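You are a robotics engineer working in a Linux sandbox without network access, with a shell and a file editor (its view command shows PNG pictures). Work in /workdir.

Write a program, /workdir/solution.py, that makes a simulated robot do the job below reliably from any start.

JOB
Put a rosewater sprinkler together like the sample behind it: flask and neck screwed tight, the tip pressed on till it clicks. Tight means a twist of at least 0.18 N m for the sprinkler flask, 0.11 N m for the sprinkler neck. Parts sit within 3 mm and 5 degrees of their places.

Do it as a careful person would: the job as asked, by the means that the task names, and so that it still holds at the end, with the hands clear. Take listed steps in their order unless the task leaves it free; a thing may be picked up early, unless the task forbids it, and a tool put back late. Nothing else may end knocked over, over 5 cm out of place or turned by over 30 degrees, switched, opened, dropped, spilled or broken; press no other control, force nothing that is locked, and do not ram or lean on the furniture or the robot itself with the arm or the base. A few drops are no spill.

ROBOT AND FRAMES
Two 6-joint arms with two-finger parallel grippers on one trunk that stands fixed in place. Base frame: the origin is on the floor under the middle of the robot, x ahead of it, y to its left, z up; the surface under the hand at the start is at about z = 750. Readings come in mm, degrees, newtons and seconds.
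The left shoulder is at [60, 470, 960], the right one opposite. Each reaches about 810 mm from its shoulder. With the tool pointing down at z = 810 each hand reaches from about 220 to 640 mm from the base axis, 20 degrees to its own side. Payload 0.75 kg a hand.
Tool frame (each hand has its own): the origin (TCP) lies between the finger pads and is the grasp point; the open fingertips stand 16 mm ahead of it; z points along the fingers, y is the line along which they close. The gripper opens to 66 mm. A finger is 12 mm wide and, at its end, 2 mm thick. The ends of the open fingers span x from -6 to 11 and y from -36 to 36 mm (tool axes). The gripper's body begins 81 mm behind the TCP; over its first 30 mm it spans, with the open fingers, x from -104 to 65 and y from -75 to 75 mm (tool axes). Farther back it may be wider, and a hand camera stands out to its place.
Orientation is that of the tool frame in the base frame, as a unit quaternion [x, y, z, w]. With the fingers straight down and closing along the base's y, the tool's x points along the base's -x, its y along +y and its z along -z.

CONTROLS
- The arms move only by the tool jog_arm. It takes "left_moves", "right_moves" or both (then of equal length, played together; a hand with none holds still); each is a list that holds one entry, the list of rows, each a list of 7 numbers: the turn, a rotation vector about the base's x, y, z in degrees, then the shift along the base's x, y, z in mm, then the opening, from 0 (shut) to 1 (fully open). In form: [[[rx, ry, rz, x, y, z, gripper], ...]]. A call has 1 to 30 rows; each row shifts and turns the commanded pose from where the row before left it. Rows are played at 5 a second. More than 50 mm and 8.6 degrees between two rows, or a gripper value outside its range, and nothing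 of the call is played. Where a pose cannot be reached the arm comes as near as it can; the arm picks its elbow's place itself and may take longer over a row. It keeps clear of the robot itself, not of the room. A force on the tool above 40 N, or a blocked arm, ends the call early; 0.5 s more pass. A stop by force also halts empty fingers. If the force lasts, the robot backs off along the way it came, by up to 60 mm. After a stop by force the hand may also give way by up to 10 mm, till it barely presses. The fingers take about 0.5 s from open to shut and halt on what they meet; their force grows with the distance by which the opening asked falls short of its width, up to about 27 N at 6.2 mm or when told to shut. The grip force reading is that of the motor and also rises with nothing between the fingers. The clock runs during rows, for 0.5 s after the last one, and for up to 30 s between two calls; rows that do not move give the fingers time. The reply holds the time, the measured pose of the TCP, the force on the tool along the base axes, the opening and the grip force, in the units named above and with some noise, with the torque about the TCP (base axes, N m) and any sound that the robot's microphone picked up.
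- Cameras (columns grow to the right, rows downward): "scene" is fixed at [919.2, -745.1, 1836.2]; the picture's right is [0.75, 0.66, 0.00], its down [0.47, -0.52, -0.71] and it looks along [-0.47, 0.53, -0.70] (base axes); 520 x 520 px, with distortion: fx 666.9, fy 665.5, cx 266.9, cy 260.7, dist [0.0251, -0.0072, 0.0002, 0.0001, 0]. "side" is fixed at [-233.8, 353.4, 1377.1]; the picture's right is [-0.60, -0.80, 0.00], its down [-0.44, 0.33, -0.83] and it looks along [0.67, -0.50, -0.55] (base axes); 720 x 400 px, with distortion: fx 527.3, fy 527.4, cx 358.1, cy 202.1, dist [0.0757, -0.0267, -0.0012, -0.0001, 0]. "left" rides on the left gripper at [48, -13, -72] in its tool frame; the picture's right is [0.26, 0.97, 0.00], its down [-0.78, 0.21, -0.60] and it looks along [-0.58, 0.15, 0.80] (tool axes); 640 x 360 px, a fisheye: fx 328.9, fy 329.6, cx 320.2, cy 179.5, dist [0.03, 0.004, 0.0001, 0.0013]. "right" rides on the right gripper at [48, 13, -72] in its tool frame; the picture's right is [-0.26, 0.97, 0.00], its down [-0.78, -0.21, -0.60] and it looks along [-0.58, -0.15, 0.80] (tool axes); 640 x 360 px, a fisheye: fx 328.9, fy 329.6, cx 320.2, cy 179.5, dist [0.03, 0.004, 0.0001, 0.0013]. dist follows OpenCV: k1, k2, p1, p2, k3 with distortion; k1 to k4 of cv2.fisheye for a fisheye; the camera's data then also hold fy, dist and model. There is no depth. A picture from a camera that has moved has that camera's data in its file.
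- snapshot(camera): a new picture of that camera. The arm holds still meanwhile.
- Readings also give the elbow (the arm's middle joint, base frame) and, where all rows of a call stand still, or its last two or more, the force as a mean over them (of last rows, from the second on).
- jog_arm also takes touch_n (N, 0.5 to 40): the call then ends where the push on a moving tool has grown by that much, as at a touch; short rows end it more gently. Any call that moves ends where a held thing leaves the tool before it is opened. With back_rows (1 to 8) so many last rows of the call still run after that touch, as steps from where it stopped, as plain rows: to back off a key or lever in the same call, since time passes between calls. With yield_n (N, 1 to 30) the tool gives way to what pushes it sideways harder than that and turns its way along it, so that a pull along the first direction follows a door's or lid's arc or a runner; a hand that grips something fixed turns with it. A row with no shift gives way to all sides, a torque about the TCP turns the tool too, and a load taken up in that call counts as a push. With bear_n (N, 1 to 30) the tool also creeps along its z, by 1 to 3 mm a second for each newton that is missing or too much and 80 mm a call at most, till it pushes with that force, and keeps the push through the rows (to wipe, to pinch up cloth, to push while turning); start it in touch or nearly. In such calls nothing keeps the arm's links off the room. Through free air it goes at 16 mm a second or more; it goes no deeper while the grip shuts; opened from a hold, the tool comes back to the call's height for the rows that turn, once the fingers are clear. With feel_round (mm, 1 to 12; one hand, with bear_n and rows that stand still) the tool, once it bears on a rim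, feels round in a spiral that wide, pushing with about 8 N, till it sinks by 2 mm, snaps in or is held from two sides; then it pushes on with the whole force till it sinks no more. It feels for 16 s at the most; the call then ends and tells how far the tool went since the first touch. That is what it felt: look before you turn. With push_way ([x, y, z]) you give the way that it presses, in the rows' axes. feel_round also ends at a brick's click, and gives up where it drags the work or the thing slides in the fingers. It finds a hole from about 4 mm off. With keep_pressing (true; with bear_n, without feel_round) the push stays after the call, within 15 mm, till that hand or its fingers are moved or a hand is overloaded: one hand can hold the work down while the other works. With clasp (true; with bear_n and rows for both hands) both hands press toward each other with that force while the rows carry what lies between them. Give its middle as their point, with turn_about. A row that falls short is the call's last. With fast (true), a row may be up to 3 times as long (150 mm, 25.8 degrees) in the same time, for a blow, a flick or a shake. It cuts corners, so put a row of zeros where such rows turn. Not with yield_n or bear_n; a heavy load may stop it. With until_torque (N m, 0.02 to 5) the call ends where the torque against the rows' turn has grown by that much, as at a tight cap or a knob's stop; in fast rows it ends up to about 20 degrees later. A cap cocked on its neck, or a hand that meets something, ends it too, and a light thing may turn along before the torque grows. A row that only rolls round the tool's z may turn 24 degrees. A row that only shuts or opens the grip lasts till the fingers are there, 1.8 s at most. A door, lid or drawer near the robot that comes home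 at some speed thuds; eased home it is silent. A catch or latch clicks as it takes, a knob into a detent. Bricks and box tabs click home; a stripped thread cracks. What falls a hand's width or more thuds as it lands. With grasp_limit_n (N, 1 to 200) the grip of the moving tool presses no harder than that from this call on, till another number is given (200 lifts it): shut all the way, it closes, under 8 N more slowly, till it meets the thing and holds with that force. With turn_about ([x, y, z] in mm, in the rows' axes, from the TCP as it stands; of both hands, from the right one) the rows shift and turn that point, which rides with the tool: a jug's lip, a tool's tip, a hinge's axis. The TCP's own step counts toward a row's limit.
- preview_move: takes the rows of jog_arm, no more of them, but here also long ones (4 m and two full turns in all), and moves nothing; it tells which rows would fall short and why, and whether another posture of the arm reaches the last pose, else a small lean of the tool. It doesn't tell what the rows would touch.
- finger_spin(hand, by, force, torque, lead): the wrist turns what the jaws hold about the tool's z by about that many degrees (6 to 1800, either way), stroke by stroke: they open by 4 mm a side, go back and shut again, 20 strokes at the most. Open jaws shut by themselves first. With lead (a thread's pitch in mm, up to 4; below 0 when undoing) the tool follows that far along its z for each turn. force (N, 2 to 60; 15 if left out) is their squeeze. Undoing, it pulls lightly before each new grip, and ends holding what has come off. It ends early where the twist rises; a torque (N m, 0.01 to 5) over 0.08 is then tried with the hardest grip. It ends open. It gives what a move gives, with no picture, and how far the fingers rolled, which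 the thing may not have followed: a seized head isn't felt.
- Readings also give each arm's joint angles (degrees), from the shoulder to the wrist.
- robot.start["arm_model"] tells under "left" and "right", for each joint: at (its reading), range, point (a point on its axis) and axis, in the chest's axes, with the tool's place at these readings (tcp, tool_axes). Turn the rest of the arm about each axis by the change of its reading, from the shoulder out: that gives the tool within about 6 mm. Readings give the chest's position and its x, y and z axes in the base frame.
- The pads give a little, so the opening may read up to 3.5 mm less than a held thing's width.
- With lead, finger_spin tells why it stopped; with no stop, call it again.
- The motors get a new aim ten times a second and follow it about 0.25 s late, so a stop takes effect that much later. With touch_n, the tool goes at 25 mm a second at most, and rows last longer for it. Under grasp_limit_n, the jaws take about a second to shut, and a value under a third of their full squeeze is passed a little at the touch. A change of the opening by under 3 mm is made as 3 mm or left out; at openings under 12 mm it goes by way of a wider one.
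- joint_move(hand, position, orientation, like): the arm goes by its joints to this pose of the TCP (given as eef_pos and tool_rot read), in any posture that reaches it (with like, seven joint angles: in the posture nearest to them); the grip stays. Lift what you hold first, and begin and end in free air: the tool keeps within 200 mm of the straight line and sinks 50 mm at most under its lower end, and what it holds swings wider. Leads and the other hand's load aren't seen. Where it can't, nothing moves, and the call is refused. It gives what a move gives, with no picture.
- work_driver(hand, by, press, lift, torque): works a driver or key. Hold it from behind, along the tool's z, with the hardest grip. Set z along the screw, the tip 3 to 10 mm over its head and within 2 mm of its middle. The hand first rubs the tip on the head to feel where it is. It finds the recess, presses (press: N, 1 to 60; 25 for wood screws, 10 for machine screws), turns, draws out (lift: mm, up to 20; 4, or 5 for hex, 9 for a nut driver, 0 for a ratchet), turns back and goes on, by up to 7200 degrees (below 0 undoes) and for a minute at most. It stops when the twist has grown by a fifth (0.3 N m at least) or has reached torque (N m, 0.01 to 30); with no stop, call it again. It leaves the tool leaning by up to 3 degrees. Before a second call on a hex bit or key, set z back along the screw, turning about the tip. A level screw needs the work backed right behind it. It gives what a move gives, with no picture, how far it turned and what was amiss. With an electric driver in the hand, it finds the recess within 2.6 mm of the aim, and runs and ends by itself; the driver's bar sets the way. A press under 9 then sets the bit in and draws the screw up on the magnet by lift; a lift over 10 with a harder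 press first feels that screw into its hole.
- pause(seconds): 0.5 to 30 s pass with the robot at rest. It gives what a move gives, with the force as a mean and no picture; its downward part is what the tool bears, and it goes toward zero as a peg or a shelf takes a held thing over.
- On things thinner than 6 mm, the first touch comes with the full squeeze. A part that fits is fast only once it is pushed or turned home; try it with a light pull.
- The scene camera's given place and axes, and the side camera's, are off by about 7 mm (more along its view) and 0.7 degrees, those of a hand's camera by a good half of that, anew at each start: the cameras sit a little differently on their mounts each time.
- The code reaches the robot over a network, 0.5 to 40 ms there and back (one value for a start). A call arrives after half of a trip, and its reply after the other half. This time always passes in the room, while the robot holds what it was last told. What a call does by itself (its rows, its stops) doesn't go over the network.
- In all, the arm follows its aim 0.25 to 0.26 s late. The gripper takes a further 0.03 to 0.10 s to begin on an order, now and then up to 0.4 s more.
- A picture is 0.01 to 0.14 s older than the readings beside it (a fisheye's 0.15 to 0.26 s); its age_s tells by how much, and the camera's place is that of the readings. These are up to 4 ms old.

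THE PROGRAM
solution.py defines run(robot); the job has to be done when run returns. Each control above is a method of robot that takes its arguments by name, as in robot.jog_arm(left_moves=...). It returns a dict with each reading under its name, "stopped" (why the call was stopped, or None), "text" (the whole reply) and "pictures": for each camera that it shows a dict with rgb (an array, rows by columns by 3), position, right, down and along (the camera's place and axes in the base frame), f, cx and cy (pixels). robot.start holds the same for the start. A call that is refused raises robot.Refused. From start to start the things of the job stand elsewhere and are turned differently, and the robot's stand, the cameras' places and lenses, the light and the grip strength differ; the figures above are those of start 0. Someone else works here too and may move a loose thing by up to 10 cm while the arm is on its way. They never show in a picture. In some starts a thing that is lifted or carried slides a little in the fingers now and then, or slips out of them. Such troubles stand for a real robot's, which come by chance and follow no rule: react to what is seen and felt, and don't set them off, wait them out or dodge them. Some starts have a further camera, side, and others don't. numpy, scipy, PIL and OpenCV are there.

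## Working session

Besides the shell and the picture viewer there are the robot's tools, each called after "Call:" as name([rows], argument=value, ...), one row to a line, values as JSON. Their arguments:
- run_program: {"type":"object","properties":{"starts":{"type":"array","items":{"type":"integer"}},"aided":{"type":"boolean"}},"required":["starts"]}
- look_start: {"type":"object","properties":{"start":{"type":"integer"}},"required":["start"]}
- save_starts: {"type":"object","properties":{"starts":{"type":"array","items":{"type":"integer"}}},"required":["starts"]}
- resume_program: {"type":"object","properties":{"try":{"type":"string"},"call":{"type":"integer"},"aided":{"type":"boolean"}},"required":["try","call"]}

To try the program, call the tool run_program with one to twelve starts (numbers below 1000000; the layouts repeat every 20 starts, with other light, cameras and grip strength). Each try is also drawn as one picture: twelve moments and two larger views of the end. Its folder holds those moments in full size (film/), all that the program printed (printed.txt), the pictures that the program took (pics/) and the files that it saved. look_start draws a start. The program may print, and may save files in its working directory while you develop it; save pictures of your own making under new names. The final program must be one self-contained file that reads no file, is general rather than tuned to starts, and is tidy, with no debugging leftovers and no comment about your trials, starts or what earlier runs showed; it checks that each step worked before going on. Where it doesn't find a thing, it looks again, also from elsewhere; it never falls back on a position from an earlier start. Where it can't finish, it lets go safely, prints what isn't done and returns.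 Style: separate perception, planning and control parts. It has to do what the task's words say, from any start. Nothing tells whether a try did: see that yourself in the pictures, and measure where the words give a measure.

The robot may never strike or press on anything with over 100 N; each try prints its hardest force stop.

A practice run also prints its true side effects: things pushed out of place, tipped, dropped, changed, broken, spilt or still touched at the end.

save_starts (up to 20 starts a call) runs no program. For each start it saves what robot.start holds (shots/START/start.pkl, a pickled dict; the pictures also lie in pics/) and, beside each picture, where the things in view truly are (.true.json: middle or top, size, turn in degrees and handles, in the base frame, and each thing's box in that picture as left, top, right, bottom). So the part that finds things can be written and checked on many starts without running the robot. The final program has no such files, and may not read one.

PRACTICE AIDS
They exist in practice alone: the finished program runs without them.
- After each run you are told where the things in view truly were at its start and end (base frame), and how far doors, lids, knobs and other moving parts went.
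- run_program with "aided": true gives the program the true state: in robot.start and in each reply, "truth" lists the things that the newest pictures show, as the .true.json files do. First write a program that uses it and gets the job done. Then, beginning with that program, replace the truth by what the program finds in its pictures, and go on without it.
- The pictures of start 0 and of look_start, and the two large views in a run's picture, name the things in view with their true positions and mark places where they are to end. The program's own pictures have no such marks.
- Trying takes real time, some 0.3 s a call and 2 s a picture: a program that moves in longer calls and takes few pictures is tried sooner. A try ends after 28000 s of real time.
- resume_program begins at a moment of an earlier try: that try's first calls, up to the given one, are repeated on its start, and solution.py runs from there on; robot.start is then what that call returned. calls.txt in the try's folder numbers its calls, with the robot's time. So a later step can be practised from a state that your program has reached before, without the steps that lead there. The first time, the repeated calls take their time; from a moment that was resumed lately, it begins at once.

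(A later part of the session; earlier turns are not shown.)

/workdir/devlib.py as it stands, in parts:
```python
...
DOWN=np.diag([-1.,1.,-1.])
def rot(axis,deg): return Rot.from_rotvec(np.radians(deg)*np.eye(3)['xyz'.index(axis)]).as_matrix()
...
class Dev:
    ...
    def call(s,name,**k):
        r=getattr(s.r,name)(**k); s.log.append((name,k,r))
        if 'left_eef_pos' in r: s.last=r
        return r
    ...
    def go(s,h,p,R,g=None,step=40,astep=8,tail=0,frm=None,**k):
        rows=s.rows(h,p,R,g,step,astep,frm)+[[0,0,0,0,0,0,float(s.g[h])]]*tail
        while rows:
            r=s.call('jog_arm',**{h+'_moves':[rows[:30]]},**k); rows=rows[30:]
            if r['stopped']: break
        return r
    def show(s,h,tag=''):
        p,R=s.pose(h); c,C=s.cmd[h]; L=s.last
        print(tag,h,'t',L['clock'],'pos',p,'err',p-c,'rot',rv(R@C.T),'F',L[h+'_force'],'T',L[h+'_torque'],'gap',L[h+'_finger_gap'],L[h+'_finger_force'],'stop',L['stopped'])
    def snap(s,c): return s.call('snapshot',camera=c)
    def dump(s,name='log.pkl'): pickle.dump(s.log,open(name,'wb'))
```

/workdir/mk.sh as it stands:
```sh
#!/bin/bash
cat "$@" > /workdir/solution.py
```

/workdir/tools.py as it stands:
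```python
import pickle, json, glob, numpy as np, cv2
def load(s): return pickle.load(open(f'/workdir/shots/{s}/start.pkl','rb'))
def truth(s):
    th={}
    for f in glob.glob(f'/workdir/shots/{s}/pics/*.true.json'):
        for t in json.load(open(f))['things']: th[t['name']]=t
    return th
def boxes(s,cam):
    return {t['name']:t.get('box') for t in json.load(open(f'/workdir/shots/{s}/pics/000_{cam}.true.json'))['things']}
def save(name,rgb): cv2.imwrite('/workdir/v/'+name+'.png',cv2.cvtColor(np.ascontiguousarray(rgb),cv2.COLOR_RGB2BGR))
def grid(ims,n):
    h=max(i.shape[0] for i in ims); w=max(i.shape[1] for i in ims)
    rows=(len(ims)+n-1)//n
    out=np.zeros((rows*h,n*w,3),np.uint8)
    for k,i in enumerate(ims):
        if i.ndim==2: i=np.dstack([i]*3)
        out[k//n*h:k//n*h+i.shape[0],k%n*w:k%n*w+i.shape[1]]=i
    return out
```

```bash
cd /workdir; ls -R runs | head -50; cut -c1-600 runs/002_start0/printed.txt | head -70; cat runs/002_start0/calls.txt | head -5
```

```text
runs:
002_start0

runs/002_start0:
calls.txt
film
film.png
log.pkl
pics
printed.txt
solution.py

runs/002_start0/film:
00_0s.png
01_0s.png
02_5s.png
03_5s.png
04_10s.png
05_10s.png
06_15s.png
07_15s.png
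08_21s.png
09_21s.png
10_21s.png
11_21s.png

runs/002_start0/pics:
000_left.json
000_left.png
000_right.json
000_right.png
000_scene.json
000_scene.png
000_side.json
000_side.png
005_left.json
005_left.png
030_left.json
030_left.png
/workdir/runs/002_start0 ['.link', 'solution.py', 'printed.txt', 'pics'] True 2
{'sprinkler foot': array([413.,  57., 783.]), 'copper bead': array([ 344., -173.,  777.]), 'green petal collar': array([376., 181., 775.]), 'sprinkler flask': array([388., 270., 808.]), 'sprinkler neck': array([ 343., -233.,  811.]), 'pierced sprinkler tip': array([ 344., -113.,  776.]), 'long peg board': array([ 344., -173.,  764.]), 'sample sign': array([511.,  54., 769.]), 'water jug': array([ 400., -400.,  855.]), 'small peg board': array([382., 226., 764.]), 'sample sprinkler': array([674., 107., 879.])}
 right t 1.6 pos [ 299.7 -200.   999.9] err [-0.3  0.  -0.1] rot [-0.34  0.34  0.  ] F [4.6, 5.3, 2.3] T [-0.21, 0.12, 0.0] gap 66.1 0.0 stop None
clock: 1.6
left_eef_pos: [264.2, 117.0, 1080.4]
left_tool_rot: [0.001, 1.0, 0.006, -0.004]
left_force: [-1.4, 2.5, -1.2]
left_torque: [-0.19, -0.01, -0.02]
left_finger_gap: 66.1
left_finger_force: 0.0
left_joint angles: [59.9, 10.5, 0.0, 72.5, 0.1, 97.9, 59.7]
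left_elbow: [116.9, 372.0, 1244.0]
right_eef_pos: [299.7, -200.0, 999.9]
right_tool_rot: [0.0, 1.0, -0.003, -0.003]
right_force: [4.6, 5.3, 2.3]
right_torque: [-0.21, 0.12, 0.0]
right_finger_gap: 66.1
right_finger_force: 0.0
right_joint angles: [48.4, 1.7, 0.0, 99.5, 0.0, 79.3, 48.3]
right_elbow: [105.0, -419.1, 1257.9]
right joints allow a turn about the tool's z of: [120.0, -220.0]
chest position: [-0.1, 0.0, 960.0]
chest axes: [[1.0, 0.0, 0.0], [0.0, 1.0, 0.0], [0.0, 0.0, 1.0]]
dict_keys(['stopped', 'text', 'clock', 'left_eef_pos', 'left_tool_rot', 'left_force', 'left_torque', 'left_finger_gap', 'left_finger_force', 'left_joint angles', 'left_elbow', 'right_eef_pos', 'right_tool_rot', 'right_force', 'right_torque', 'right_finger_gap', 'right_finger_force', 'right_joint angles', 'right_elbow', "right joints allow a turn about the tool's z of", 'chest position', 'chest axes', 'truth', 'pictures']) []
 left t 3.5 pos [408.3  58.1 898. ] err [-4.7  1.1 -2. ] rot [0.11 0.34 0.  ] F [-6.4, 7.7, -1.4] T [0.02, 0.08, 0.02] gap 66.1 0.0 stop None
 left t 5.0 pos [408.9  57.5 898.1] err [-4.1  0.5 -1.9] rot [0.   0.34 0.  ] F [-6.7, 7.4, 0.2] T [0.03, 0.04, 0.01] gap 66.1 0.0 stop None
clock: 5.0
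left_eef_pos: [408.9, 57.5, 898.1]
left_tool_rot: [0.0, 1.0, 0.0, -0.003]
left_force: [-6.7, 7.4, 0.2]
left_mean force: [-6.95, 7.84, -0.47]
left_torque: [0.03, 0.04, 0.01]
left_finger_gap: 66.1
left_finger_force: 0.0
left_joint angles: [49.7, 41.9, 0.0, 56.8, 0.3, 81.5, 49.6]
left_elbow: [218.0, 283.1, 1143.0]
right_eef_pos: [299.8, -200.4, 1000.2]
right_tool_rot: [0.001, 1.0, -0.002, -0.002]
right_force: [4.6, 4.8, 0.1]
right_mean force: [4.19, 5.21, 1.27]
right_torque: [-0.19, 0.1, 0.01]
right_finger_gap: 66.1
right_finger_force: 0.0
right_joint angles: [48.3, 1.5, 0.0, 99.8, 0.0, 79.0, 48.3]
right_elbow: [105.1, -419.8, 1258.2]
chest position: [-0.1, 0.0, 960.0]
chest axes: [[1.0, 0.0, 0.0], [0.0, 1.0, 0.0], [0.0, 0.0, 1.0]]
0.8629894256591797 taken dict_keys(['stopped', 'text', 'taken', 'truth', 'pictures'])
zero row left t 5.8 pos [409.   57.4 898.2] err [-4.   0.4 -1.8] rot [0.   0.34 0.  ] F [-6.1, 7.3, 0.0] T [0.03, 0.09, -0.01] gap 66.1 0.1 stop None
zero row left t 6.6 pos [409.1  57.3 898.2] err [-3.9  0.3 -1.8] rot [0.   0.34 0.  ] F [-6.0, 6.4, -0.7] T [0.03, 0.08, 0.01] gap 66.1 0.0 stop None
x+1 left t 7.3 pos [409.1  57.3 898.2] err [-4.9  0.3 -1.8] rot [0.   0.34 0.  ] F [-5.0, 5.0, -0.5] T [0.05, 0.1, 0.04] gap 66.1 0.0 stop None
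x+1 left t 8.1 pos [410.   56.6 898.1] err [-5.  -0.4 -1.9] rot [-0.11  0.23 -0.11] F [-7.8, 7.6, -1.0] T [-0.09, -0.09, 0.05] gap 66.1 0.1 stop None
x+1 left t 8.8 pos [411.   56.9 898.7] err [-5.  -0.1 -1.3] rot [-0.11  0.23 -0.11] F [-7.7, 8.2, -1.9] T [-0.17, -0.09, 0.02] gap 66.1 0.0 stop None
x+1 left t 9.6 pos [411.7  57.7 898.3] err [-5.3  0.7 -1.7] rot [-0.11  0.23 -0.11] F [-8.5, 9.0, -0.7] T [-0.09, -0.09, 0.03] gap 66.1 0.1 stop None
x+1 left t 10.3 pos [414.2  57.6 897.8] err [-3.8  0.6 -2.2] rot [-0.23  0.23 -0.11] F [-8.1, 8.5, -1.5] T [-0.15, -0.12, 0.03] gap 66.1 0.0 stop None
x+1 left t 11.0 pos [415.2  57.8 898.4] err [-3.8  0.8 -1.6] rot [-0.23  0.23 -0.11] F [-7.6, 9.2, -2.3] T [-0.15, -0.11, 0.04] gap 66.1 0.1 stop None
x-1 left t 11.8 pos [415.6  57.5 898. ] err [-2.4  0.5 -2. ] rot [-0.23  0.23 -0.11] F [-0.1, 0.0, 0.0] T [0.02, 0.03, 0.03] gap 66.1 0.0 stop None
x-1 left t 12.5 pos [415.7  57.8 897.9] err [-1.3  0.8 -2.1] rot [-0.23  0.23 -0.11] F [1.3, -2.2, 1.4] T [0.06, 0.04, -0.01] gap 66.1 0.0 stop None
x-1 left t 13.3 pos [415.6  57.8 897.8] err [-0.4  0.8 -2.2] rot [-0.23  0.23 -0.11] F [2.3, -2.6, 1.4] T [0.05, 0.09, -0.05] gap 66.1 0.0 stop None
x-1 left t 14.0 pos [414.5  58.7 895.5] err [-0.5  1.7 -4.5] rot [ 0.11  0.34 -0.11] F [5.2, -4.9, 1.4] T [0.15, 0.09, 0.01] gap 66.1 0.1 stop None
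x-1 left t 14.8 pos [413.1  59.9 892.3] err [-0.9  2.9 -7.7] rot [0.34 0.57 0.  ] F [6.2, -8.3, -0.1] T [0.11, 0.17, 0.02] gap 66.1 0.0 stop None
x-1 left t 15.5 pos [413.   59.8 892.2] err [ 0.   2.8 -7.8] rot [0.34 0.57 0.  ] F [5.7, -7.2, 0.8] T [0.09, 0.14, 0.02] gap 66.1 0.1 stop None
z+1 left t 16.2 pos [412.1  60.  890.8] err [ -0.9   3.  -10.2] rot [0.46 0.8  0.  ] F [2.6, -2.7, -1.6] T [-0.06, 0.0, -0.03] gap 66.1 0.1 stop None
z+1 left t 17.0 pos [411.9  59.8 890.9] err [ -1.1   2.8 -11.1] rot [0.46 0.69 0.  ] F [0.5, -0.1, -1.5] T [-0.15, -0.1, 0.01] gap 66.1 0.0 stop None
z+1 left t 17.7 pos [411.5  60.3 891. ] err [ -1.5   3.3 -12. ] rot [0.57 0.8  0.  ] F [-0.1, 0.7, -3.7] T [-0.14, -0.13, -0.01] gap 66.1 0.0 stop None
z+1 left t 18.5 pos [411.5  60.4 892.2] err [ -1.5   3.4 -11.8] rot [0.57 0.92 0.  ] F [-3.1, 3.0, -2.8] T [-0.17, -0.13, -0.01] gap 66.1 0.1 stop None
z+1 left t 19.2 pos [411.6  60.3 892.4] err [ -1.4   3.3 -12.6] rot [ 0.57  0.8  -0.11] F [4.1, -3.3, -1.0] T [-0.06, -0.01, 0.01] gap 66.1 0.0 stop None
z+1 left t 19.9 pos [411.5  60.4 892.6] err [ -1.5   3.4 -13.4] rot [ 0.69  0.92 -0.11] F [0.9, -0.8, -2.7] T [-0.14, -0.12, 0.01] gap 66.1 0.1 stop None
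 left t 20.9 pos [412.6  58.5 863.7] err [-0.4  1.5  3.7] rot [-0.46 -0.11 -0.11] F [1.0, -1.7, 1.9] T [0.1, 0.12, -0.01] gap 66.1 0.1 stop None
1 1.6 s jog_arm
2 3.5 s jog_arm
3 5.0 s pause
4 5.1 s snapshot
5 5.8 s jog_arm
```

```bash
cd /workdir; cat > kin.py <<'E'
import numpy as np
from scipy.spatial.transform import Rotation as Rot
J=[0,1,3,4,5,6]
class Chain:
    def __init__(s,start,h):
        m=start['arm_model'][h]; s.at=np.array(m['at'])[J]; s.pt=np.array(m['point'])[J]+[0,0,960.]; s.ax=np.array(m['axis'])[J]; s.ax/=np.linalg.norm(s.ax,axis=1)[:,None]
        s.p=np.array(m['tcp'])+[0,0,960.]; s.R=Rot.from_matrix(np.array(m['tool_axes']).T).as_matrix()
    def fk(s,q,jac=False):
        R=np.eye(3); t=np.zeros(3); A=[];P=[]
        for i in range(6):
            A.append(R@s.ax[i]); P.append(R@s.pt[i]+t)
            Q=Rot.from_rotvec(s.ax[i]*np.radians(q[i]-s.at[i])).as_matrix()
            t=t+R@(s.pt[i]-Q@s.pt[i]); R=R@Q
        p=R@s.p+t; Rt=R@s.R
        if not jac: return p,Rt
        A=np.array(A);P=np.array(P)
        return p,Rt,np.vstack([np.cross(A,p-P).T*np.pi/180,A.T])
    def ik(s,p,R,q):
        q=np.array(q,float)
        for _ in range(30):
            p0,R0,Jm=s.fk(q,True); e=np.r_[p-p0,np.degrees(Rot.from_matrix(R@R0.T).as_rotvec())]
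            dq=np.linalg.lstsq(Jm,e,rcond=None)[0]; dq*=min(1,20/(np.abs(dq).max()+1e-9)); q+=dq
            if np.abs(dq).max()<1e-5: break
        return q
E
cat > an1.py <<'E'
import pickle,sys,numpy as np
from kin import *
np.set_printoptions(precision=2,suppress=True,linewidth=200)
L=pickle.load(open(sys.argv[1]+'/log.pkl','rb')); h=sys.argv[2]
st=L[0][2]; ch=Chain(st,h)
c=np.array(st[h+'_eef_pos']); C=Rot.from_quat(st[h+'_tool_rot']).as_matrix()
for n,k,r in L:
    if h+'_moves' in k:
        for row in k[h+'_moves'][0]:
            c=c+row[3:6]; C=Rot.from_rotvec(np.radians(row[:3])).as_matrix()@C
    if h+'_eef_pos' not in r: continue
    q=np.array(r[h+'_joint angles'])[J]; p=np.array(r[h+'_eef_pos']); R=Rot.from_quat(r[h+'_tool_rot']).as_matrix()
    pf,Rf,Jm=ch.fk(q,True); qm=ch.ik(p,R,q); qc=ch.ik(c,C,q)
    Js=Jm.copy(); Js[:3]*=180/np.pi/1000
    tau=Js.T@np.r_[r[h+'_force'],r[h+'_torque']]
    print(n[:3],pf-p,'qm',qm,'c-m',qc-qm,'tau',tau)
E
python3 an1.py runs/002_start0 left
```

```text
sta [ 0.06 -0.28  0.62] qm [59.89 10.43 72.71  0.19 97.76 59.75] c-m [0. 0. 0. 0. 0. 0.] tau [ 0.22 -0.05 -0.08  0.05 -0.03 -0.03]
jog [ 0.16 -0.    0.52] qm [59.92 10.43 72.69  0.09 97.73 59.77] c-m [-0.03  0.    0.02  0.1   0.04 -0.02] tau [ 0.   -0.03  0.65  0.08  0.4  -0.02]
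jog [-0.11 -0.1  -0.26] qm [49.71 41.74 57.17  0.23 81.44 49.63] c-m [-0.23  0.65 -1.58 -0.19  0.62 -0.2 ] tau [-0.06  1.45  2.95  0.03  2.07  0.02]
pau [ 0.06 -0.4   0.24] qm [49.68 41.87 56.9   0.3  81.48 49.58] c-m [-0.2   0.52 -1.32 -0.27  0.57 -0.16] tau [0.17 0.56 2.44 0.08 2.04 0.01]
jog [-0.04 -0.3   0.14] qm [49.68 41.9  56.82  0.3  81.53 49.58] c-m [-0.2   0.49 -1.24 -0.27  0.53 -0.16] tau [-0.02  0.67  2.41  0.03  1.98 -0.01]
jog [-0.14 -0.2   0.14] qm [49.67 41.94 56.75  0.3  81.56 49.58] c-m [-0.2   0.45 -1.17 -0.27  0.5  -0.16] tau [0.23 0.99 2.43 0.13 1.83 0.01]
jog [ 0.13 -0.52  0.66] qm [49.67 41.94 56.75  0.3  81.56 49.58] c-m [-0.28  0.62 -1.49 -0.27  0.64 -0.24] tau [0.28 0.8  1.98 0.16 1.51 0.04]
jog [-0.35 -0.31 -0.1 ] qm [49.65 42.09 56.5   0.29 81.5  49.45] c-m [-0.34  0.65 -1.56 -0.25  0.84 -0.18] tau [0.52 1.09 2.82 0.2  2.04 0.05]
jog [ 0.37  0.29 -0.18] qm [49.55 42.17 56.23  0.29 81.69 49.35] c-m [-0.32  0.74 -1.6  -0.25  0.8  -0.16] tau [0.28 1.53 3.12 0.15 2.06 0.02]
jog [ 0.37  0.13 -0.21] qm [49.44 42.15 56.35  0.29 81.59 49.24] c-m [-0.28  0.94 -2.05 -0.25  1.05 -0.13] tau [0.3  1.02 3.1  0.11 2.34 0.03]
jog [ 0.23  0.38 -0.39] qm [49.22 42.54 55.74  0.36 81.73 49.01] c-m [-0.14  0.73 -1.77 -0.33  1.06  0.02] tau [0.29 1.36 3.1  0.12 2.15 0.03]
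jog [-0.24 -0.43 -0.39] qm [49.13 42.65 55.42  0.36 81.94 48.91] c-m [-0.13  0.8  -1.78 -0.33  1.    0.03] tau [-0.17  1.81  3.39 -0.03  2.2   0.04]
jog [ 0.06  0.51 -0.42] qm [49.12 42.79 55.23  0.36 81.98 48.9 ] c-m [-0.04  0.48 -1.26 -0.33  0.81  0.12] tau [0.01 0.04 0.05 0.03 0.05 0.03]
jog [ 0.19 -0.05 -0.32] qm [49.09 42.75 55.32  0.36 81.93 48.87] c-m [ 0.07  0.34 -1.02 -0.33  0.71  0.23] tau [ 0.26 -0.85 -0.95  0.08 -0.43 -0.01]
jog [ 0.29 -0.05 -0.22] qm [49.1  42.74 55.37  0.36 81.9  48.88] c-m [ 0.14  0.17 -0.74 -0.33  0.59  0.3 ] tau [ 0.03 -0.88 -1.16  0.02 -0.6  -0.05]
jog [0.5  0.07 0.01] qm [49.17 42.77 55.76  0.22 81.82 48.98] c-m [ 0.14 -0.03 -0.81 -0.19  0.53  0.29] tau [-0.41 -1.05 -1.98 -0.17 -1.25  0.01]
jog [-0.04 -0.33  0.12] qm [49.19 42.72 56.48  0.25 81.47 49.11] c-m [ 0.2  -0.15 -1.21 -0.21  0.73  0.24] tau [ 0.37 -0.45 -2.33  0.21 -1.87  0.02]
jog [ 0.06 -0.23  0.22] qm [49.21 42.72 56.48  0.25 81.46 49.12] c-m [ 0.27 -0.33 -0.9  -0.21  0.6   0.3 ] tau [ 0.18 -0.89 -2.34  0.13 -1.67  0.02]
jog [ 0.05  0.62 -0.43] qm [49.23 42.81 56.6   0.35 81.49 49.13] c-m [ 0.25 -0.45 -1.15 -0.31  0.73  0.3 ] tau [-0.08  0.56 -0.51 -0.01 -0.8  -0.03]
jog [-0.46  0.2  -0.53] qm [49.29 42.74 56.71  0.26 81.38 49.2 ] c-m [ 0.19 -0.42 -1.38 -0.22  1.    0.22] tau [-0.18  0.6   0.16 -0.04 -0.26  0.01]
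jog [-0.29 -0.03 -0.63] qm [49.28 42.72 56.73  0.27 81.54 49.19] c-m [ 0.19 -0.43 -1.53 -0.24  1.01  0.23] tau [-0.19  1.85  1.04 -0.09 -0.09 -0.01]
jog [-0.05 -0.42  0.67] qm [49.25 42.71 56.51  0.36 81.85 49.14] c-m [ 0.23 -0.47 -1.43 -0.32  0.87  0.28] tau [ 0.23  1.59  1.67  0.09  0.64 -0.01]
jog [-0.15 -0.32  0.47] qm [49.28 42.67 56.54  0.27 81.78 49.07] c-m [ 0.2  -0.46 -1.6  -0.24  1.1   0.35] tau [-0.53  0.14 -1.04 -0.16 -1.09  0.01]
jog [-0.27 -0.15  0.27] qm [49.27 42.78 56.32  0.28 82.06 49.07] c-m [ 0.2  -0.6  -1.5  -0.25  0.98  0.36] tau [-0.1   1.19  0.31 -0.03 -0.43  0.01]
jog [-0.06  0.26 -0.47] qm [49.33 43.45 60.69  0.26 75.46 49.1 ] c-m [ 0.15  0.92 -0.98 -0.22  0.48  0.32] tau [ 0.2  -1.06 -0.93  0.09 -0.24 -0.01]
```

```bash
cd /workdir; python3 -c "
from tools import *
ims=[cv2.imread('runs/002_start0/pics/%s_left.png'%k)[...,::-1] for k in ('005','030')]
save('a',grid(ims,2))"
```

```text
(no output)
```

View /workdir/v/a.png

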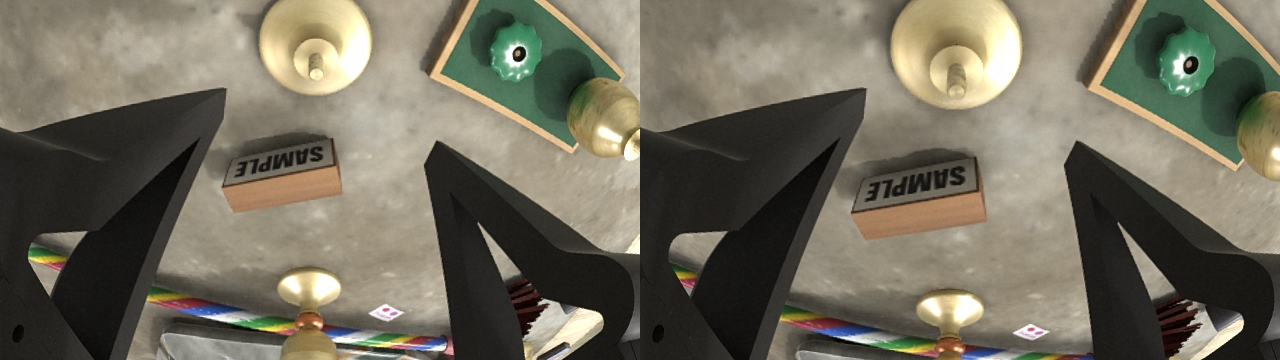

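```bash
cd /workdir; cat > e2.py <<'E'
def run(robot):
    d=Dev(robot); ch=Chain(robot.start,'left')
    d.go('right',[300,-250,1000],DOWN)
    d.go('left',[413,57,920],DOWN)
    for k in range(4): d.call('pause',seconds=3.0); d.show('left')
    q=ch.ik(*d.cmd['left'],np.array(d.last['left_joint angles'])[J])
    for j,st in ((0,.2),(1,.25),(2,.25),(3,.3),(4,.3),(5,.3)):
        for sg in [1]*9+[-1]*18+[1]*9:
            q[j]+=sg*st
            d.go('left',*ch.fk(q))
    d.dump()
E
./mk.sh devlib.py kin.py e2.py
```

```text
(no output)
```

Call:
run_program(starts=[0])

```text
start 0: the program ran to its end; ended at 179 s after 222 calls; force stops 0; side effects: none; picture: runs/003_start0/film.png
truly, at the start (base frame, mm): sprinkler foot middle [413.0, 57.0, 783.0], turned 80.0 degrees; copper bead middle [344.0, -173.0, 777.0], turned 89.0 degrees; green petal collar middle [376.0, 181.0, 775.0], turned 82.0 degrees; sprinkler flask middle [388.0, 270.0, 808.0], turned 82.0 degrees; sprinkler neck middle [343.0, -233.0, 811.0], turned 89.0 degrees; pierced sprinkler tip middle [344.0, -113.0, 776.0], turned 89.0 degrees; long peg board middle [344.0, -173.0, 764.0], turned -91.0 degrees; sample sign middle [511.0, 54.0, 769.0], turned -65.0 degrees; water jug middle [400.0, -400.0, 855.0], turned -70.0 degrees; small peg board middle [382.0, 226.0, 764.0], turned -98.0 degrees; sample sprinkler middle [674.0, 107.0, 879.0], turned 65.0 degrees
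truly, at the end (base frame, mm): sprinkler foot middle [413.0, 57.0, 783.0], turned 80.0 degrees; copper bead middle [344.0, -173.0, 777.0], turned 89.0 degrees; green petal collar middle [376.0, 181.0, 775.0], turned 82.0 degrees; sprinkler flask middle [388.0, 270.0, 808.0], turned 82.0 degrees; sprinkler neck middle [343.0, -233.0, 811.0], turned 89.0 degrees; pierced sprinkler tip middle [344.0, -113.0, 776.0], turned 89.0 degrees; sample sign middle [511.0, 54.0, 769.0], turned -65.0 degrees; small peg board middle [382.0, 226.0, 764.0], turned -98.0 degrees; water jug middle [400.0, -400.0, 855.0], turned -70.0 degrees; long peg board middle [344.0, -173.0, 764.0], turned -91.0 degrees; sample sprinkler middle [674.0, 107.0, 879.0], turned 65.0 degrees; white paper wrapper middle [721.0, 222.0, 751.0], its own corners [[725.0, 197.0, 750.0], [744.0, 233.0, 750.0], [717.0, 247.0, 750.0], [699.0, 212.0, 750.0]], 100% lying open; red and green broom middle [765.0, -71.0, 774.0], turned 16.0 degrees
 left t 6.9 pos [407.9  58.5 917.2] err [-5.1  1.5 -2.8] rot [0.34 0.46 0.34] F [-6.8, 6.7, 0.2] T [0.08, 0.11, 0.02] gap 66.1 0.0 stop None
 left t 10.4 pos [408.4  58.  917.2] err [-4.6  1.  -2.8] rot [ 0.34  0.34 -0.11] F [-2.1, 2.1, 0.9] T [0.16, 0.12, 0.0] gap 66.1 0.0 stop None
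 left t 13.9 pos [408.9  57.8 917.2] err [-4.1  0.8 -2.8] rot [ 0.23  0.34 -0.11] F [-1.1, 1.8, 1.4] T [0.11, 0.11, -0.02] gap 66.1 0.0 stop None
 left t 17.5 pos [409.1  57.7 917. ] err [-3.9  0.7 -3. ] rot [ 0.23  0.34 -0.11] F [-1.6, 0.9, 0.8] T [0.14, 0.06, 0.0] gap 66.1 0.1 stop None
```

```bash
cd /workdir; python3 -c "import matplotlib; print(matplotlib.__version__)"; which gcc g++ cc; pip list 2>/dev/null | head -40; cat > an2.py <<'E'
import pickle,sys,numpy as np,cv2
from kin import *
np.set_printoptions(precision=2,suppress=True,linewidth=200)
def series(run,h):
    L=pickle.load(open(run+'/log.pkl','rb'))
    st=L[0][2]; ch=Chain(st,h)
    c=np.array(st[h+'_eef_pos']); C=Rot.from_quat(st[h+'_tool_rot']).as_matrix(); out=[]
    for n,k,r in L:
        if h+'_moves' in k:
            for row in k[h+'_moves'][0]:
                c=c+row[3:6]; C=Rot.from_rotvec(np.radians(row[:3])).as_matrix()@C
        if h+'_eef_pos' not in r: continue
        q=np.array(r[h+'_joint angles'])[J]; p=np.array(r[h+'_eef_pos']); R=Rot.from_quat(r[h+'_tool_rot']).as_matrix()
        pf,Rf,Jm=ch.fk(q,True); qm=ch.ik(p,R,q); qc=ch.ik(c,C,q)
        Js=Jm.copy(); Js[:3]*=180/np.pi/1000
        tau=Js.T@np.r_[r[h+'_force'],r[h+'_torque']]
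        out.append((qc,qm,q,tau,c,p))
    return [np.array(x) for x in zip(*out)]
def plot(series,w=900,h=150):
    im=np.full((h,w,3),255,np.uint8); lo=min(np.min(s) for s in series); hi=max(np.max(s) for s in series)+1e-9
    for s,col in zip(series,[(255,0,0),(0,0,255),(0,150,0),(0,0,0),(200,120,0),(150,0,150)]):
        P=np.c_[np.linspace(40,w-1,len(s)),(hi-np.array(s))/(hi-lo)*(h-10)+5].astype(np.int32); cv2.polylines(im,[P],False,col,1,cv2.LINE_AA)
    cv2.putText(im,'%.2f'%hi,(0,12),0,.4,(0,0,0)); cv2.putText(im,'%.2f'%lo,(0,h-3),0,.4,(0,0,0)); im[-1]=0
    return im
if __name__=='__main__':
    from tools import *
    qc,qm,q,tau,c,p=series(sys.argv[1],sys.argv[2])
    ims=[]
    for j in range(6): ims+= [plot([qc[2:,j],qm[2:,j],q[2:,j]]),plot([tau[2:,j]],w=600)]
    save('a',np.vstack([np.hstack(ims[2*j:2*j+2]) for j in range(6)]))
E
python3 an2.py runs/003_start0 left
```

```text
Traceback (most recent call last):
  File "<string>", line 1, in <module>
    import matplotlib; print(matplotlib.__version__)
    ^^^^^^^^^^^^^^^^^
ModuleNotFoundError: No module named 'matplotlib'
which: no gcc in (/usr/local/sbin:/usr/local/bin:/usr/sbin:/usr/bin:/sbin:/bin)
which: no g++ in (/usr/local/sbin:/usr/local/bin:/usr/sbin:/usr/bin:/sbin:/bin)
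which: no cc in (/usr/local/sbin:/usr/local/bin:/usr/sbin:/usr/bin:/sbin:/bin)
```

View /workdir/v/a.png

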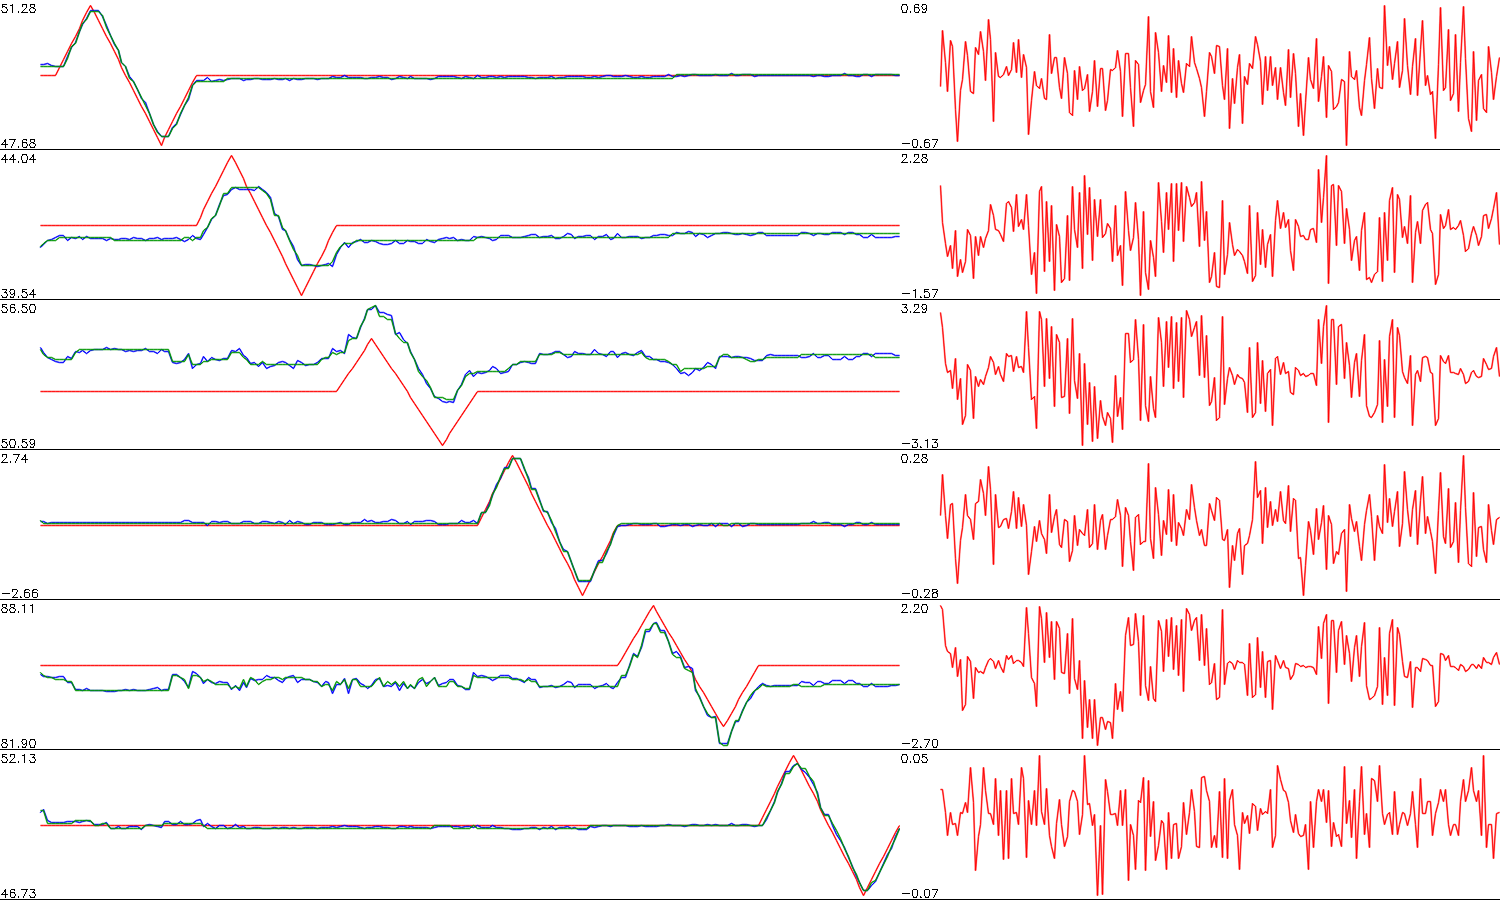

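```bash
cd /workdir; python3 -c "
from an2 import *
qc,qm,q,tau,c,p=series('runs/003_start0','left')
for i in list(range(28,60))+list(range(114,135)): print(i,qc[i,[0,1,2,4]],(qc-qm)[i,[0,1,2,4]],tau[i,[0,1,2,4]],p[i]-c[i])
"
```

```text
28 [48.68 41.79 52.84 85.41] [-0.19  0.42 -1.74  1.08] [0.09 0.96 1.07 0.44] [-3.43  0.73 -5.1 ]
29 [48.48 41.79 52.84 85.41] [-0.29  0.5  -1.82  1.08] [-0.    1.01  0.93  0.3 ] [-4.35  0.28 -4.7 ]
30 [48.28 41.79 52.84 85.41] [-0.2   0.43 -1.71  1.04] [0.06 0.85 0.98 0.42] [-3.57  0.62 -4.8 ]
31 [48.08 41.79 52.84 85.41] [-0.12  0.44 -1.7   1.02] [0.32 0.19 0.24 0.16] [-2.99  1.15 -4.7 ]
32 [47.88 41.79 52.84 85.41] [-0.16  0.41 -1.62  0.98] [0.04 1.21 0.93 0.27] [-3.19  0.78 -4.6 ]
33 [47.68 41.79 52.84 85.41] [-0.21  0.46 -1.77  1.08] [0.35 0.33 0.44 0.25] [-3.7   0.61 -4.9 ]
34 [47.88 41.79 52.84 85.41] [-0.01  0.42 -1.7   1.04] [-0.02  0.51  0.47  0.21] [-2.19  1.78 -4.9 ]
35 [48.08 41.79 52.84 85.41] [ 0.19  0.42 -1.7   1.04] [0.21 0.24 0.19 0.06] [-0.79  3.05 -4.9 ]
36 [48.28 41.79 52.84 85.41] [ 0.14  0.44 -1.22  0.38] [0.08 1.2  2.97 2.13] [-1.37  3.02 -2.2 ]
37 [48.48 41.79 52.84 85.41] [ 0.25  0.4  -1.17  0.37] [-0.57  0.35  1.35  1.2 ] [-0.55  3.58 -2.3 ]
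38 [48.68 41.79 52.84 85.41] [ 0.21  0.47 -1.24  0.53] [-0.24 -1.02 -1.06 -0.35] [-0.53  3.13 -2.  ]
39 [48.88 41.79 52.84 85.41] [ 0.18  0.53 -1.38  0.7 ] [ 0.04 -0.39 -0.9  -0.55] [-0.91  2.68 -2.2 ]
40 [49.08 41.79 52.84 85.41] [ 0.24  0.48 -1.6   0.97] [-0.1  -1.53 -2.39 -1.37] [-0.47  3.03 -3.8 ]
41 [49.28 41.79 52.84 85.41] [ 0.08  0.35 -0.99  0.25] [-0.13  1.29  2.99  2.14] [-1.54  2.37 -1.9 ]
42 [49.48 41.79 52.84 85.41] [ 0.14  0.44 -1.16  0.32] [-0.03  1.4   2.65  1.72] [-1.3  3.  -1.9]
43 [49.48 42.04 52.84 85.41] [ 0.14  0.7  -1.19  0.5 ] [-0.22 -0.93 -0.44  0.19] [-0.88  2.46  0.47]
44 [49.48 42.29 52.84 85.41] [ 0.15  0.8  -1.49  0.79] [-0.23  1.    2.66  1.95] [-0.86  2.62 -0.16]
45 [49.48 42.54 52.84 85.41] [ 0.08  0.84 -1.27  0.61] [ 0.4  -0.65 -0.1   0.35] [-0.83  2.27  1.31]
46 [49.48 42.79 52.84 85.41] [ 0.16  0.84 -1.43  0.71] [0.02 0.9  2.29 1.63] [-0.89  2.61  0.48]
47 [49.48 43.04 52.84 85.41] [ 0.14  0.93 -1.36  0.8 ] [ 0.18 -1.46 -1.36 -0.42] [-0.65  1.94  1.74]
48 [49.48 43.29 52.84 85.41] [ 0.12  0.83 -1.32  0.7 ] [0.18 0.37 1.94 1.61] [-0.8   2.16  1.01]
49 [49.48 43.54 52.84 85.41] [ 0.13  0.81 -1.41  0.74] [-0.11  0.04  1.55  1.38] [-0.94  2.38  0.37]
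50 [49.48 43.79 52.84 85.41] [ 0.13  1.03 -1.4   0.75] [-0.22 -1.22 -0.95 -0.17] [-0.78  2.09  2.54]
51 [49.48 44.04 52.84 85.41] [ 0.09  1.1  -1.74  1.03] [ 0.18 -1.11 -0.92 -0.19] [-1.11  2.29  1.4 ]
52 [49.48 43.79 52.84 85.41] [ 0.09  0.8  -1.68  0.85] [0.02 0.62 1.74 1.22] [-1.58  2.79 -1.06]
53 [49.48 43.54 52.84 85.41] [ 0.08  0.6  -1.81  1.09] [-0.36 -1.16 -1.69 -0.9 ] [-1.54  2.68 -3.63]
54 [49.48 43.29 52.84 85.41] [ 0.15  0.37 -1.52  0.72] [-0.39  1.43  2.67  1.74] [-1.5   3.16 -4.39]
55 [49.48 43.04 52.84 85.41] [ 0.11  0.12 -1.45  0.96] [ 0.05  0.22 -0.17 -0.37] [-1.15  2.24 -6.36]
56 [49.48 42.79 52.84 85.41] [ 0.12 -0.14 -1.19  0.56] [-0.23 -0.27 -0.99 -0.74] [-1.49  2.71 -7.52]
57 [49.48 42.54 52.84 85.41] [ 0.09 -0.36 -1.24  0.65] [0.08 1.26 1.08 0.25] [-1.53  2.77 -9.79]
58 [49.48 42.29 52.84 85.41] [ 0.09 -0.73 -1.07  0.6 ] [-0.14 -0.84 -3.13 -2.49] [ -1.36   2.62 -12.46]
59 [49.48 42.04 52.84 85.41] [ 0.12 -0.9  -1.23  0.61] [-0.13  1.71  0.62 -0.44] [ -1.88   3.16 -14.93]
114 [49.48 41.79 52.84 85.41] [ 0.02  0.41 -0.81  0.48] [-0.23 -1.01 -1.27 -0.6 ] [-0.8  0.9 -0.3]
115 [49.48 41.79 52.84 85.41] [ 0.07  0.38 -0.78  0.44] [ 0.26 -0.45 -0.09  0.16] [-0.81  0.98 -0.5 ]
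116 [49.48 41.79 52.84 85.41] [ 0.06  0.39 -0.83  0.47] [-0.51  0.42  0.42  0.22] [-0.12  1.66 -0.61]
117 [49.48 41.79 52.84 85.41] [ 0.03  0.42 -0.91  0.55] [-0.03 -0.17  0.05  0.15] [-0.42  1.43 -0.73]
118 [49.48 41.79 52.84 85.41] [ 0.03  0.5  -1.05  0.64] [-0.27 -0.5  -0.34 -0.06] [-0.63  1.51 -0.74]
119 [49.48 41.79 52.84 85.41] [ 0.07  0.47 -0.99  0.55] [ 0.08 -0.32  0.08  0.26] [-0.64  1.59 -0.67]
120 [49.48 41.79 52.84 85.41] [ 0.03  0.35 -0.78  0.41] [ 0.21 -0.38 -0.02  0.2 ] [-0.65  1.27 -0.8 ]
121 [49.48 41.79 52.84 85.41] [ 0.06  0.35 -0.83  0.41] [-0.46 -0.5  -0.1   0.18] [-0.86  1.35 -1.04]
122 [49.48 41.79 52.84 85.41] [ 0.05  0.34 -0.84  0.42] [-0.   -0.66 -0.25  0.12] [-0.17  1.93 -1.18]
123 [49.48 41.79 52.84 85.41] [ 0.05  0.39 -1.16  0.56] [-0.09 -0.98 -1.63 -0.96] [-0.78  2.41 -2.42]
124 [49.48 41.79 52.84 85.41] [ 0.05  0.39 -1.16  0.56] [0.12 0.9  1.36 0.86] [-1.57  1.73 -2.38]
125 [49.48 41.79 52.84 85.41] [ 0.04  0.39 -1.25  0.65] [ 0.07 -1.21 -1.86 -1.05] [-2.46  1.05 -2.74]
126 [49.48 41.79 52.84 85.41] [ 0.05  0.37 -1.26  0.72] [ 0.38 -1.03 -1.62 -0.92] [-1.95  1.17 -3.  ]
127 [49.48 41.79 52.84 85.41] [ 0.07  0.35 -1.24  0.54] [0.31 0.69 1.57 1.07] [-2.14  1.79 -3.07]
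128 [49.48 41.79 52.84 85.41] [ 0.07  0.31 -1.19  0.58] [ 0.14 -0.74 -1.24 -0.69] [-1.63  1.81 -3.24]
129 [49.48 41.79 52.84 85.41] [ 0.09  0.31 -1.21  0.6 ] [-0.28  0.24  0.74  0.56] [-2.32  1.23 -3.33]
130 [49.48 41.79 52.84 85.41] [ 0.07  0.41 -1.63  0.97] [ 0.19 -0.8  -1.6  -1.03] [-2.32  1.66 -4.61]
131 [49.48 41.79 52.84 85.41] [ 0.06  0.37 -1.55  0.9 ] [-0.14 -0.17  0.13  0.21] [-1.91  1.98 -4.6 ]
132 [49.48 41.79 52.84 85.41] [ 0.08  0.37 -1.56  0.9 ] [0.19 0.08 0.31 0.28] [-2.6  1.4 -4.6]
133 [49.48 41.79 52.84 85.41] [ 0.03  0.35 -1.61  0.87] [-0.1  -1.07 -2.24 -1.47] [-2.89  1.62 -5.1 ]
134 [49.48 41.79 52.84 85.41] [ 0.08  0.42 -1.71  0.95] [0.08 0.48 0.85 0.45] [-2.69  1.85 -4.91]
```

```bash
cd /workdir; cat > e3.py <<'E'
CAM={'left':np.array([48.5,-12.6,-72.6]),'right':np.array([48.5,12.6,-72.6])}
SH={'left':np.array([60,470.]),'right':np.array([60,-470.])}
def side_view(h,target,dist,elev,daz=0):
    az=np.degrees(np.arctan2(*(np.array(target[:2])-SH[h])[::-1]))+daz
    R=rot('z',az)@rot('y',-(55-elev))@DOWN
    v=-CAM[h]/np.linalg.norm(CAM[h])
    return np.array(target)-R@v*dist-R@CAM[h],R
def run(robot):
    d=Dev(robot)
    T={t['name']:np.array(t['centre'],float) for t in robot.start['truth']}
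    def at(n,z): return np.r_[T[n][:2],z]
    def shot(h,p,R,via=None):
        if via is not None:
            d.go(h,np.r_[d.cmd[h][0][:2],via],d.cmd[h][1]); d.go(h,np.r_[p[:2],via],R)
        d.go(h,p,R,tail=3); d.show(h); d.snap(h)
    d.go('right',[280,-280,1050],DOWN)
    first=True
    for z,e in ((1000,0),(950,0),(900,0),(850,5),(800,15)):
        shot('left',*side_view('left',at('sample sprinkler',z),175,e),via=1000 if first else None); first=False
    shot('left',*side_view('left',at('sprinkler flask',830),150,10),via=980)
    shot('left',*side_view('left',at('sprinkler flask',800),150,20))
    shot('left',*side_view('left',at('green petal collar',775),135,45,daz=-20),via=950)
    shot('left',*side_view('left',at('sprinkler foot',790),135,20,daz=-10),via=950)
    for n,dz,yaw in (('green petal collar',60,0),('green petal collar',110,-50),('green petal collar',110,40),('sprinkler foot',60,0),('sprinkler foot',110,-50)):
        R=rot('z',yaw)@DOWN
        shot('left',T[n]+[0,0,dz]+R@[25,0,0],R,via=950)
    d.go('left',[330,200,980],DOWN); d.go('left',[280,280,1050],DOWN)
    shot('right',*side_view('right',at('sprinkler neck',840),140,5,daz=-25),via=1050)
    shot('right',*side_view('right',at('sprinkler neck',790),140,25,daz=-25))
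    shot('right',*side_view('right',at('copper bead',777),125,35,daz=-40),via=950)
    shot('right',*side_view('right',at('pierced sprinkler tip',777),125,30,daz=-35),via=950)
    shot('right',*side_view('right',at('sprinkler foot',790),135,15,daz=-30),via=950)
    for n,dz,yaw in (('sprinkler foot',60,0),('sprinkler foot',110,50),('copper bead',110,0),('copper bead',110,50),('copper bead',60,0),('pierced sprinkler tip',40,0)):
        R=rot('z',yaw)@DOWN
        shot('right',T[n]+[0,0,dz]+R@[25,0,0],R,via=950)
    d.dump()
E
./mk.sh devlib.py kin.py e3.py
```

```text
(no output)
```

Call:
run_program(starts=[0], aided=true)

```text
start 0: the program ran to its end; ended at 105 s after 91 calls; force stops 0; side effects: none; picture: runs/004_start0/film.png
truly, at the start (base frame, mm): sprinkler foot middle [413.0, 57.0, 783.0], turned 80.0 degrees; copper bead middle [344.0, -173.0, 777.0], turned 89.0 degrees; green petal collar middle [376.0, 181.0, 775.0], turned 82.0 degrees; sprinkler flask middle [388.0, 270.0, 808.0], turned 82.0 degrees; sprinkler neck middle [343.0, -233.0, 811.0], turned 89.0 degrees; pierced sprinkler tip middle [344.0, -113.0, 776.0], turned 89.0 degrees; long peg board middle [344.0, -173.0, 764.0], turned -91.0 degrees; sample sign middle [511.0, 54.0, 769.0], turned -65.0 degrees; water jug middle [400.0, -400.0, 855.0], turned -70.0 degrees; small peg board middle [382.0, 226.0, 764.0], turned -98.0 degrees; sample sprinkler middle [674.0, 107.0, 879.0], turned 65.0 degrees
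truly, at the end (base frame, mm): sprinkler foot middle [413.0, 57.0, 783.0], turned 80.0 degrees; copper bead middle [344.0, -173.0, 777.0], turned 89.0 degrees; green petal collar middle [376.0, 181.0, 775.0], turned 82.0 degrees; sprinkler flask middle [388.0, 270.0, 808.0], turned 82.0 degrees; sprinkler neck middle [343.0, -233.0, 811.0], turned 89.0 degrees; pierced sprinkler tip middle [344.0, -113.0, 776.0], turned 89.0 degrees; long peg board middle [344.0, -173.0, 764.0], turned -91.0 degrees; water jug middle [400.0, -400.0, 855.0], turned -70.0 degrees; sample sign middle [511.0, 54.0, 769.0], turned -65.0 degrees; small peg board middle [382.0, 226.0, 764.0], turned -98.0 degrees; sample sprinkler middle [674.0, 107.0, 879.0], turned 65.0 degrees
 [-0.4   0.91 -0.95] F [-0.3, 0.4, 1.5] T [0.0, 0.17, -0.09] gap 66.1 0.0 stop None
 left t 35.4 pos [347.8 179.4 838.6] err [-3.2 -1.6  3.6] rot [-0.34 -0.46 -0.46] F [1.5, -2.4, 2.8] T [0.14, 0.11, -0.04] gap 66.1 0.0 stop None
 left t 40.0 pos [357.1 199.7 893.6] err [-2.83 -0.45  8.6 ] rot [-0.58  0.65 -0.16] F [-0.3, -1.4, 2.8] T [0.16, 0.12, -0.01] gap 66.1 0.0 stop None
 left t 45.5 pos [356.4 165.1 890.2] err [-0.45  0.17  5.2 ] rot [ 0.12 -0.32 -0.12] F [0.8, 0.0, 2.8] T [0.12, 0.13, -0.01] gap 66.1 0.0 stop None
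 left t 49.8 pos [387.2  56.4 845.2] err [-0.8 -0.6  2.2] rot [-0.46 -0.11  0.23] F [0.3, -0.3, 2.8] T [0.13, 0.16, 0.03] gap 66.1 0.1 stop None
 left t 54.5 pos [394.5  73.4 897.4] err [-2.43 -2.75  4.4 ] rot [-0.28  0.76 -0.16] F [0.2, -1.0, 2.0] T [0.17, 0.14, 0.01] gap 66.1 0.0 stop None
 right t 62.6 pos [ 290.5 -237.4  856.3] err [-1.37  1.59 10.72] rot [ 0.7  -0.09  0.72] F [0.5, 0.8, 3.5] T [0.02, 0.21, 0.05] gap 66.1 0.1 stop None
 right t 64.4 pos [ 293.1 -242.4  818.7] err [-3.58 -4.69  6.03] rot [0.15 0.07 0.45] F [-3.5, -4.7, 1.3] T [-0.17, -0.15, -0.08] gap 66.1 0.1 stop None
 right t 68.7 pos [ 312.5 -172.6  805.8] err [-1.74 -1.61  7.27] rot [ 0.6  -0.4   0.34] F [-0.2, -0.4, 3.5] T [-0.2, 0.05, -0.11] gap 66.1 0.2 stop None
 right t 72.9 pos [ 312.2 -118.7  803. ] err [-0.46 -1.9   7.11] rot [ 0.8  -0.23  0.28] F [0.2, 0.7, 3.1] T [-0.19, 0.0, -0.11] gap 66.1 0.0 stop None
 right t 77.8 pos [367.   39.2 806.3] err [-3.16 -4.18  3.34] rot [0.23 0.13 0.51] F [0.7, 1.9, 1.3] T [-0.16, -0.02, -0.18] gap 66.1 0.0 stop None
 right t 82.5 pos [376.9  48.1 832.8] err [-11.1  -8.9 -10.2] rot [  2.53 -12.75   8.96] F [5.4, 10.9, 0.6] T [-0.16, 0.15, -0.07] gap 66.1 0.0 stop None
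 right t 87.2 pos [390.1  30.  880. ] err [ -6.83  -7.85 -13.  ] rot [11.49 -4.53  8.2 ] F [6.7, 10.2, 0.7] T [-0.21, 0.12, 0.03] gap 66.1 0.2 stop None
 right t 91.7 pos [ 311.6 -178.6  893.4] err [-7.4 -5.6  6.4] rot [  4.02 -13.56   8.74] F [-0.2, 0.3, 3.5] T [-0.13, 0.13, -0.07] gap 66.1 0.0 stop None
 right t 96.2 pos [ 321.4 -196.   892.9] err [-6.53 -3.85  5.9 ] rot [12.87 -5.29  8.2 ] F [1.2, 0.8, 2.9] T [-0.18, 0.12, 0.07] gap 66.1 0.1 stop None
 right t 100.9 pos [ 312.  -178.7  843.7] err [-7.  -5.7  6.7] rot [  3.91 -13.22   8.39] F [0.7, 1.5, 3.7] T [-0.15, 0.15, -0.03] gap 66.1 0.1 stop None
 right t 105.0 pos [ 311.7 -117.7  821.2] err [-7.3 -4.7  5.2] rot [  3.91 -13.22   8.51] F [1.0, 2.7, 3.1] T [-0.17, 0.13, -0.05] gap 66.1 0.0 stop None
```

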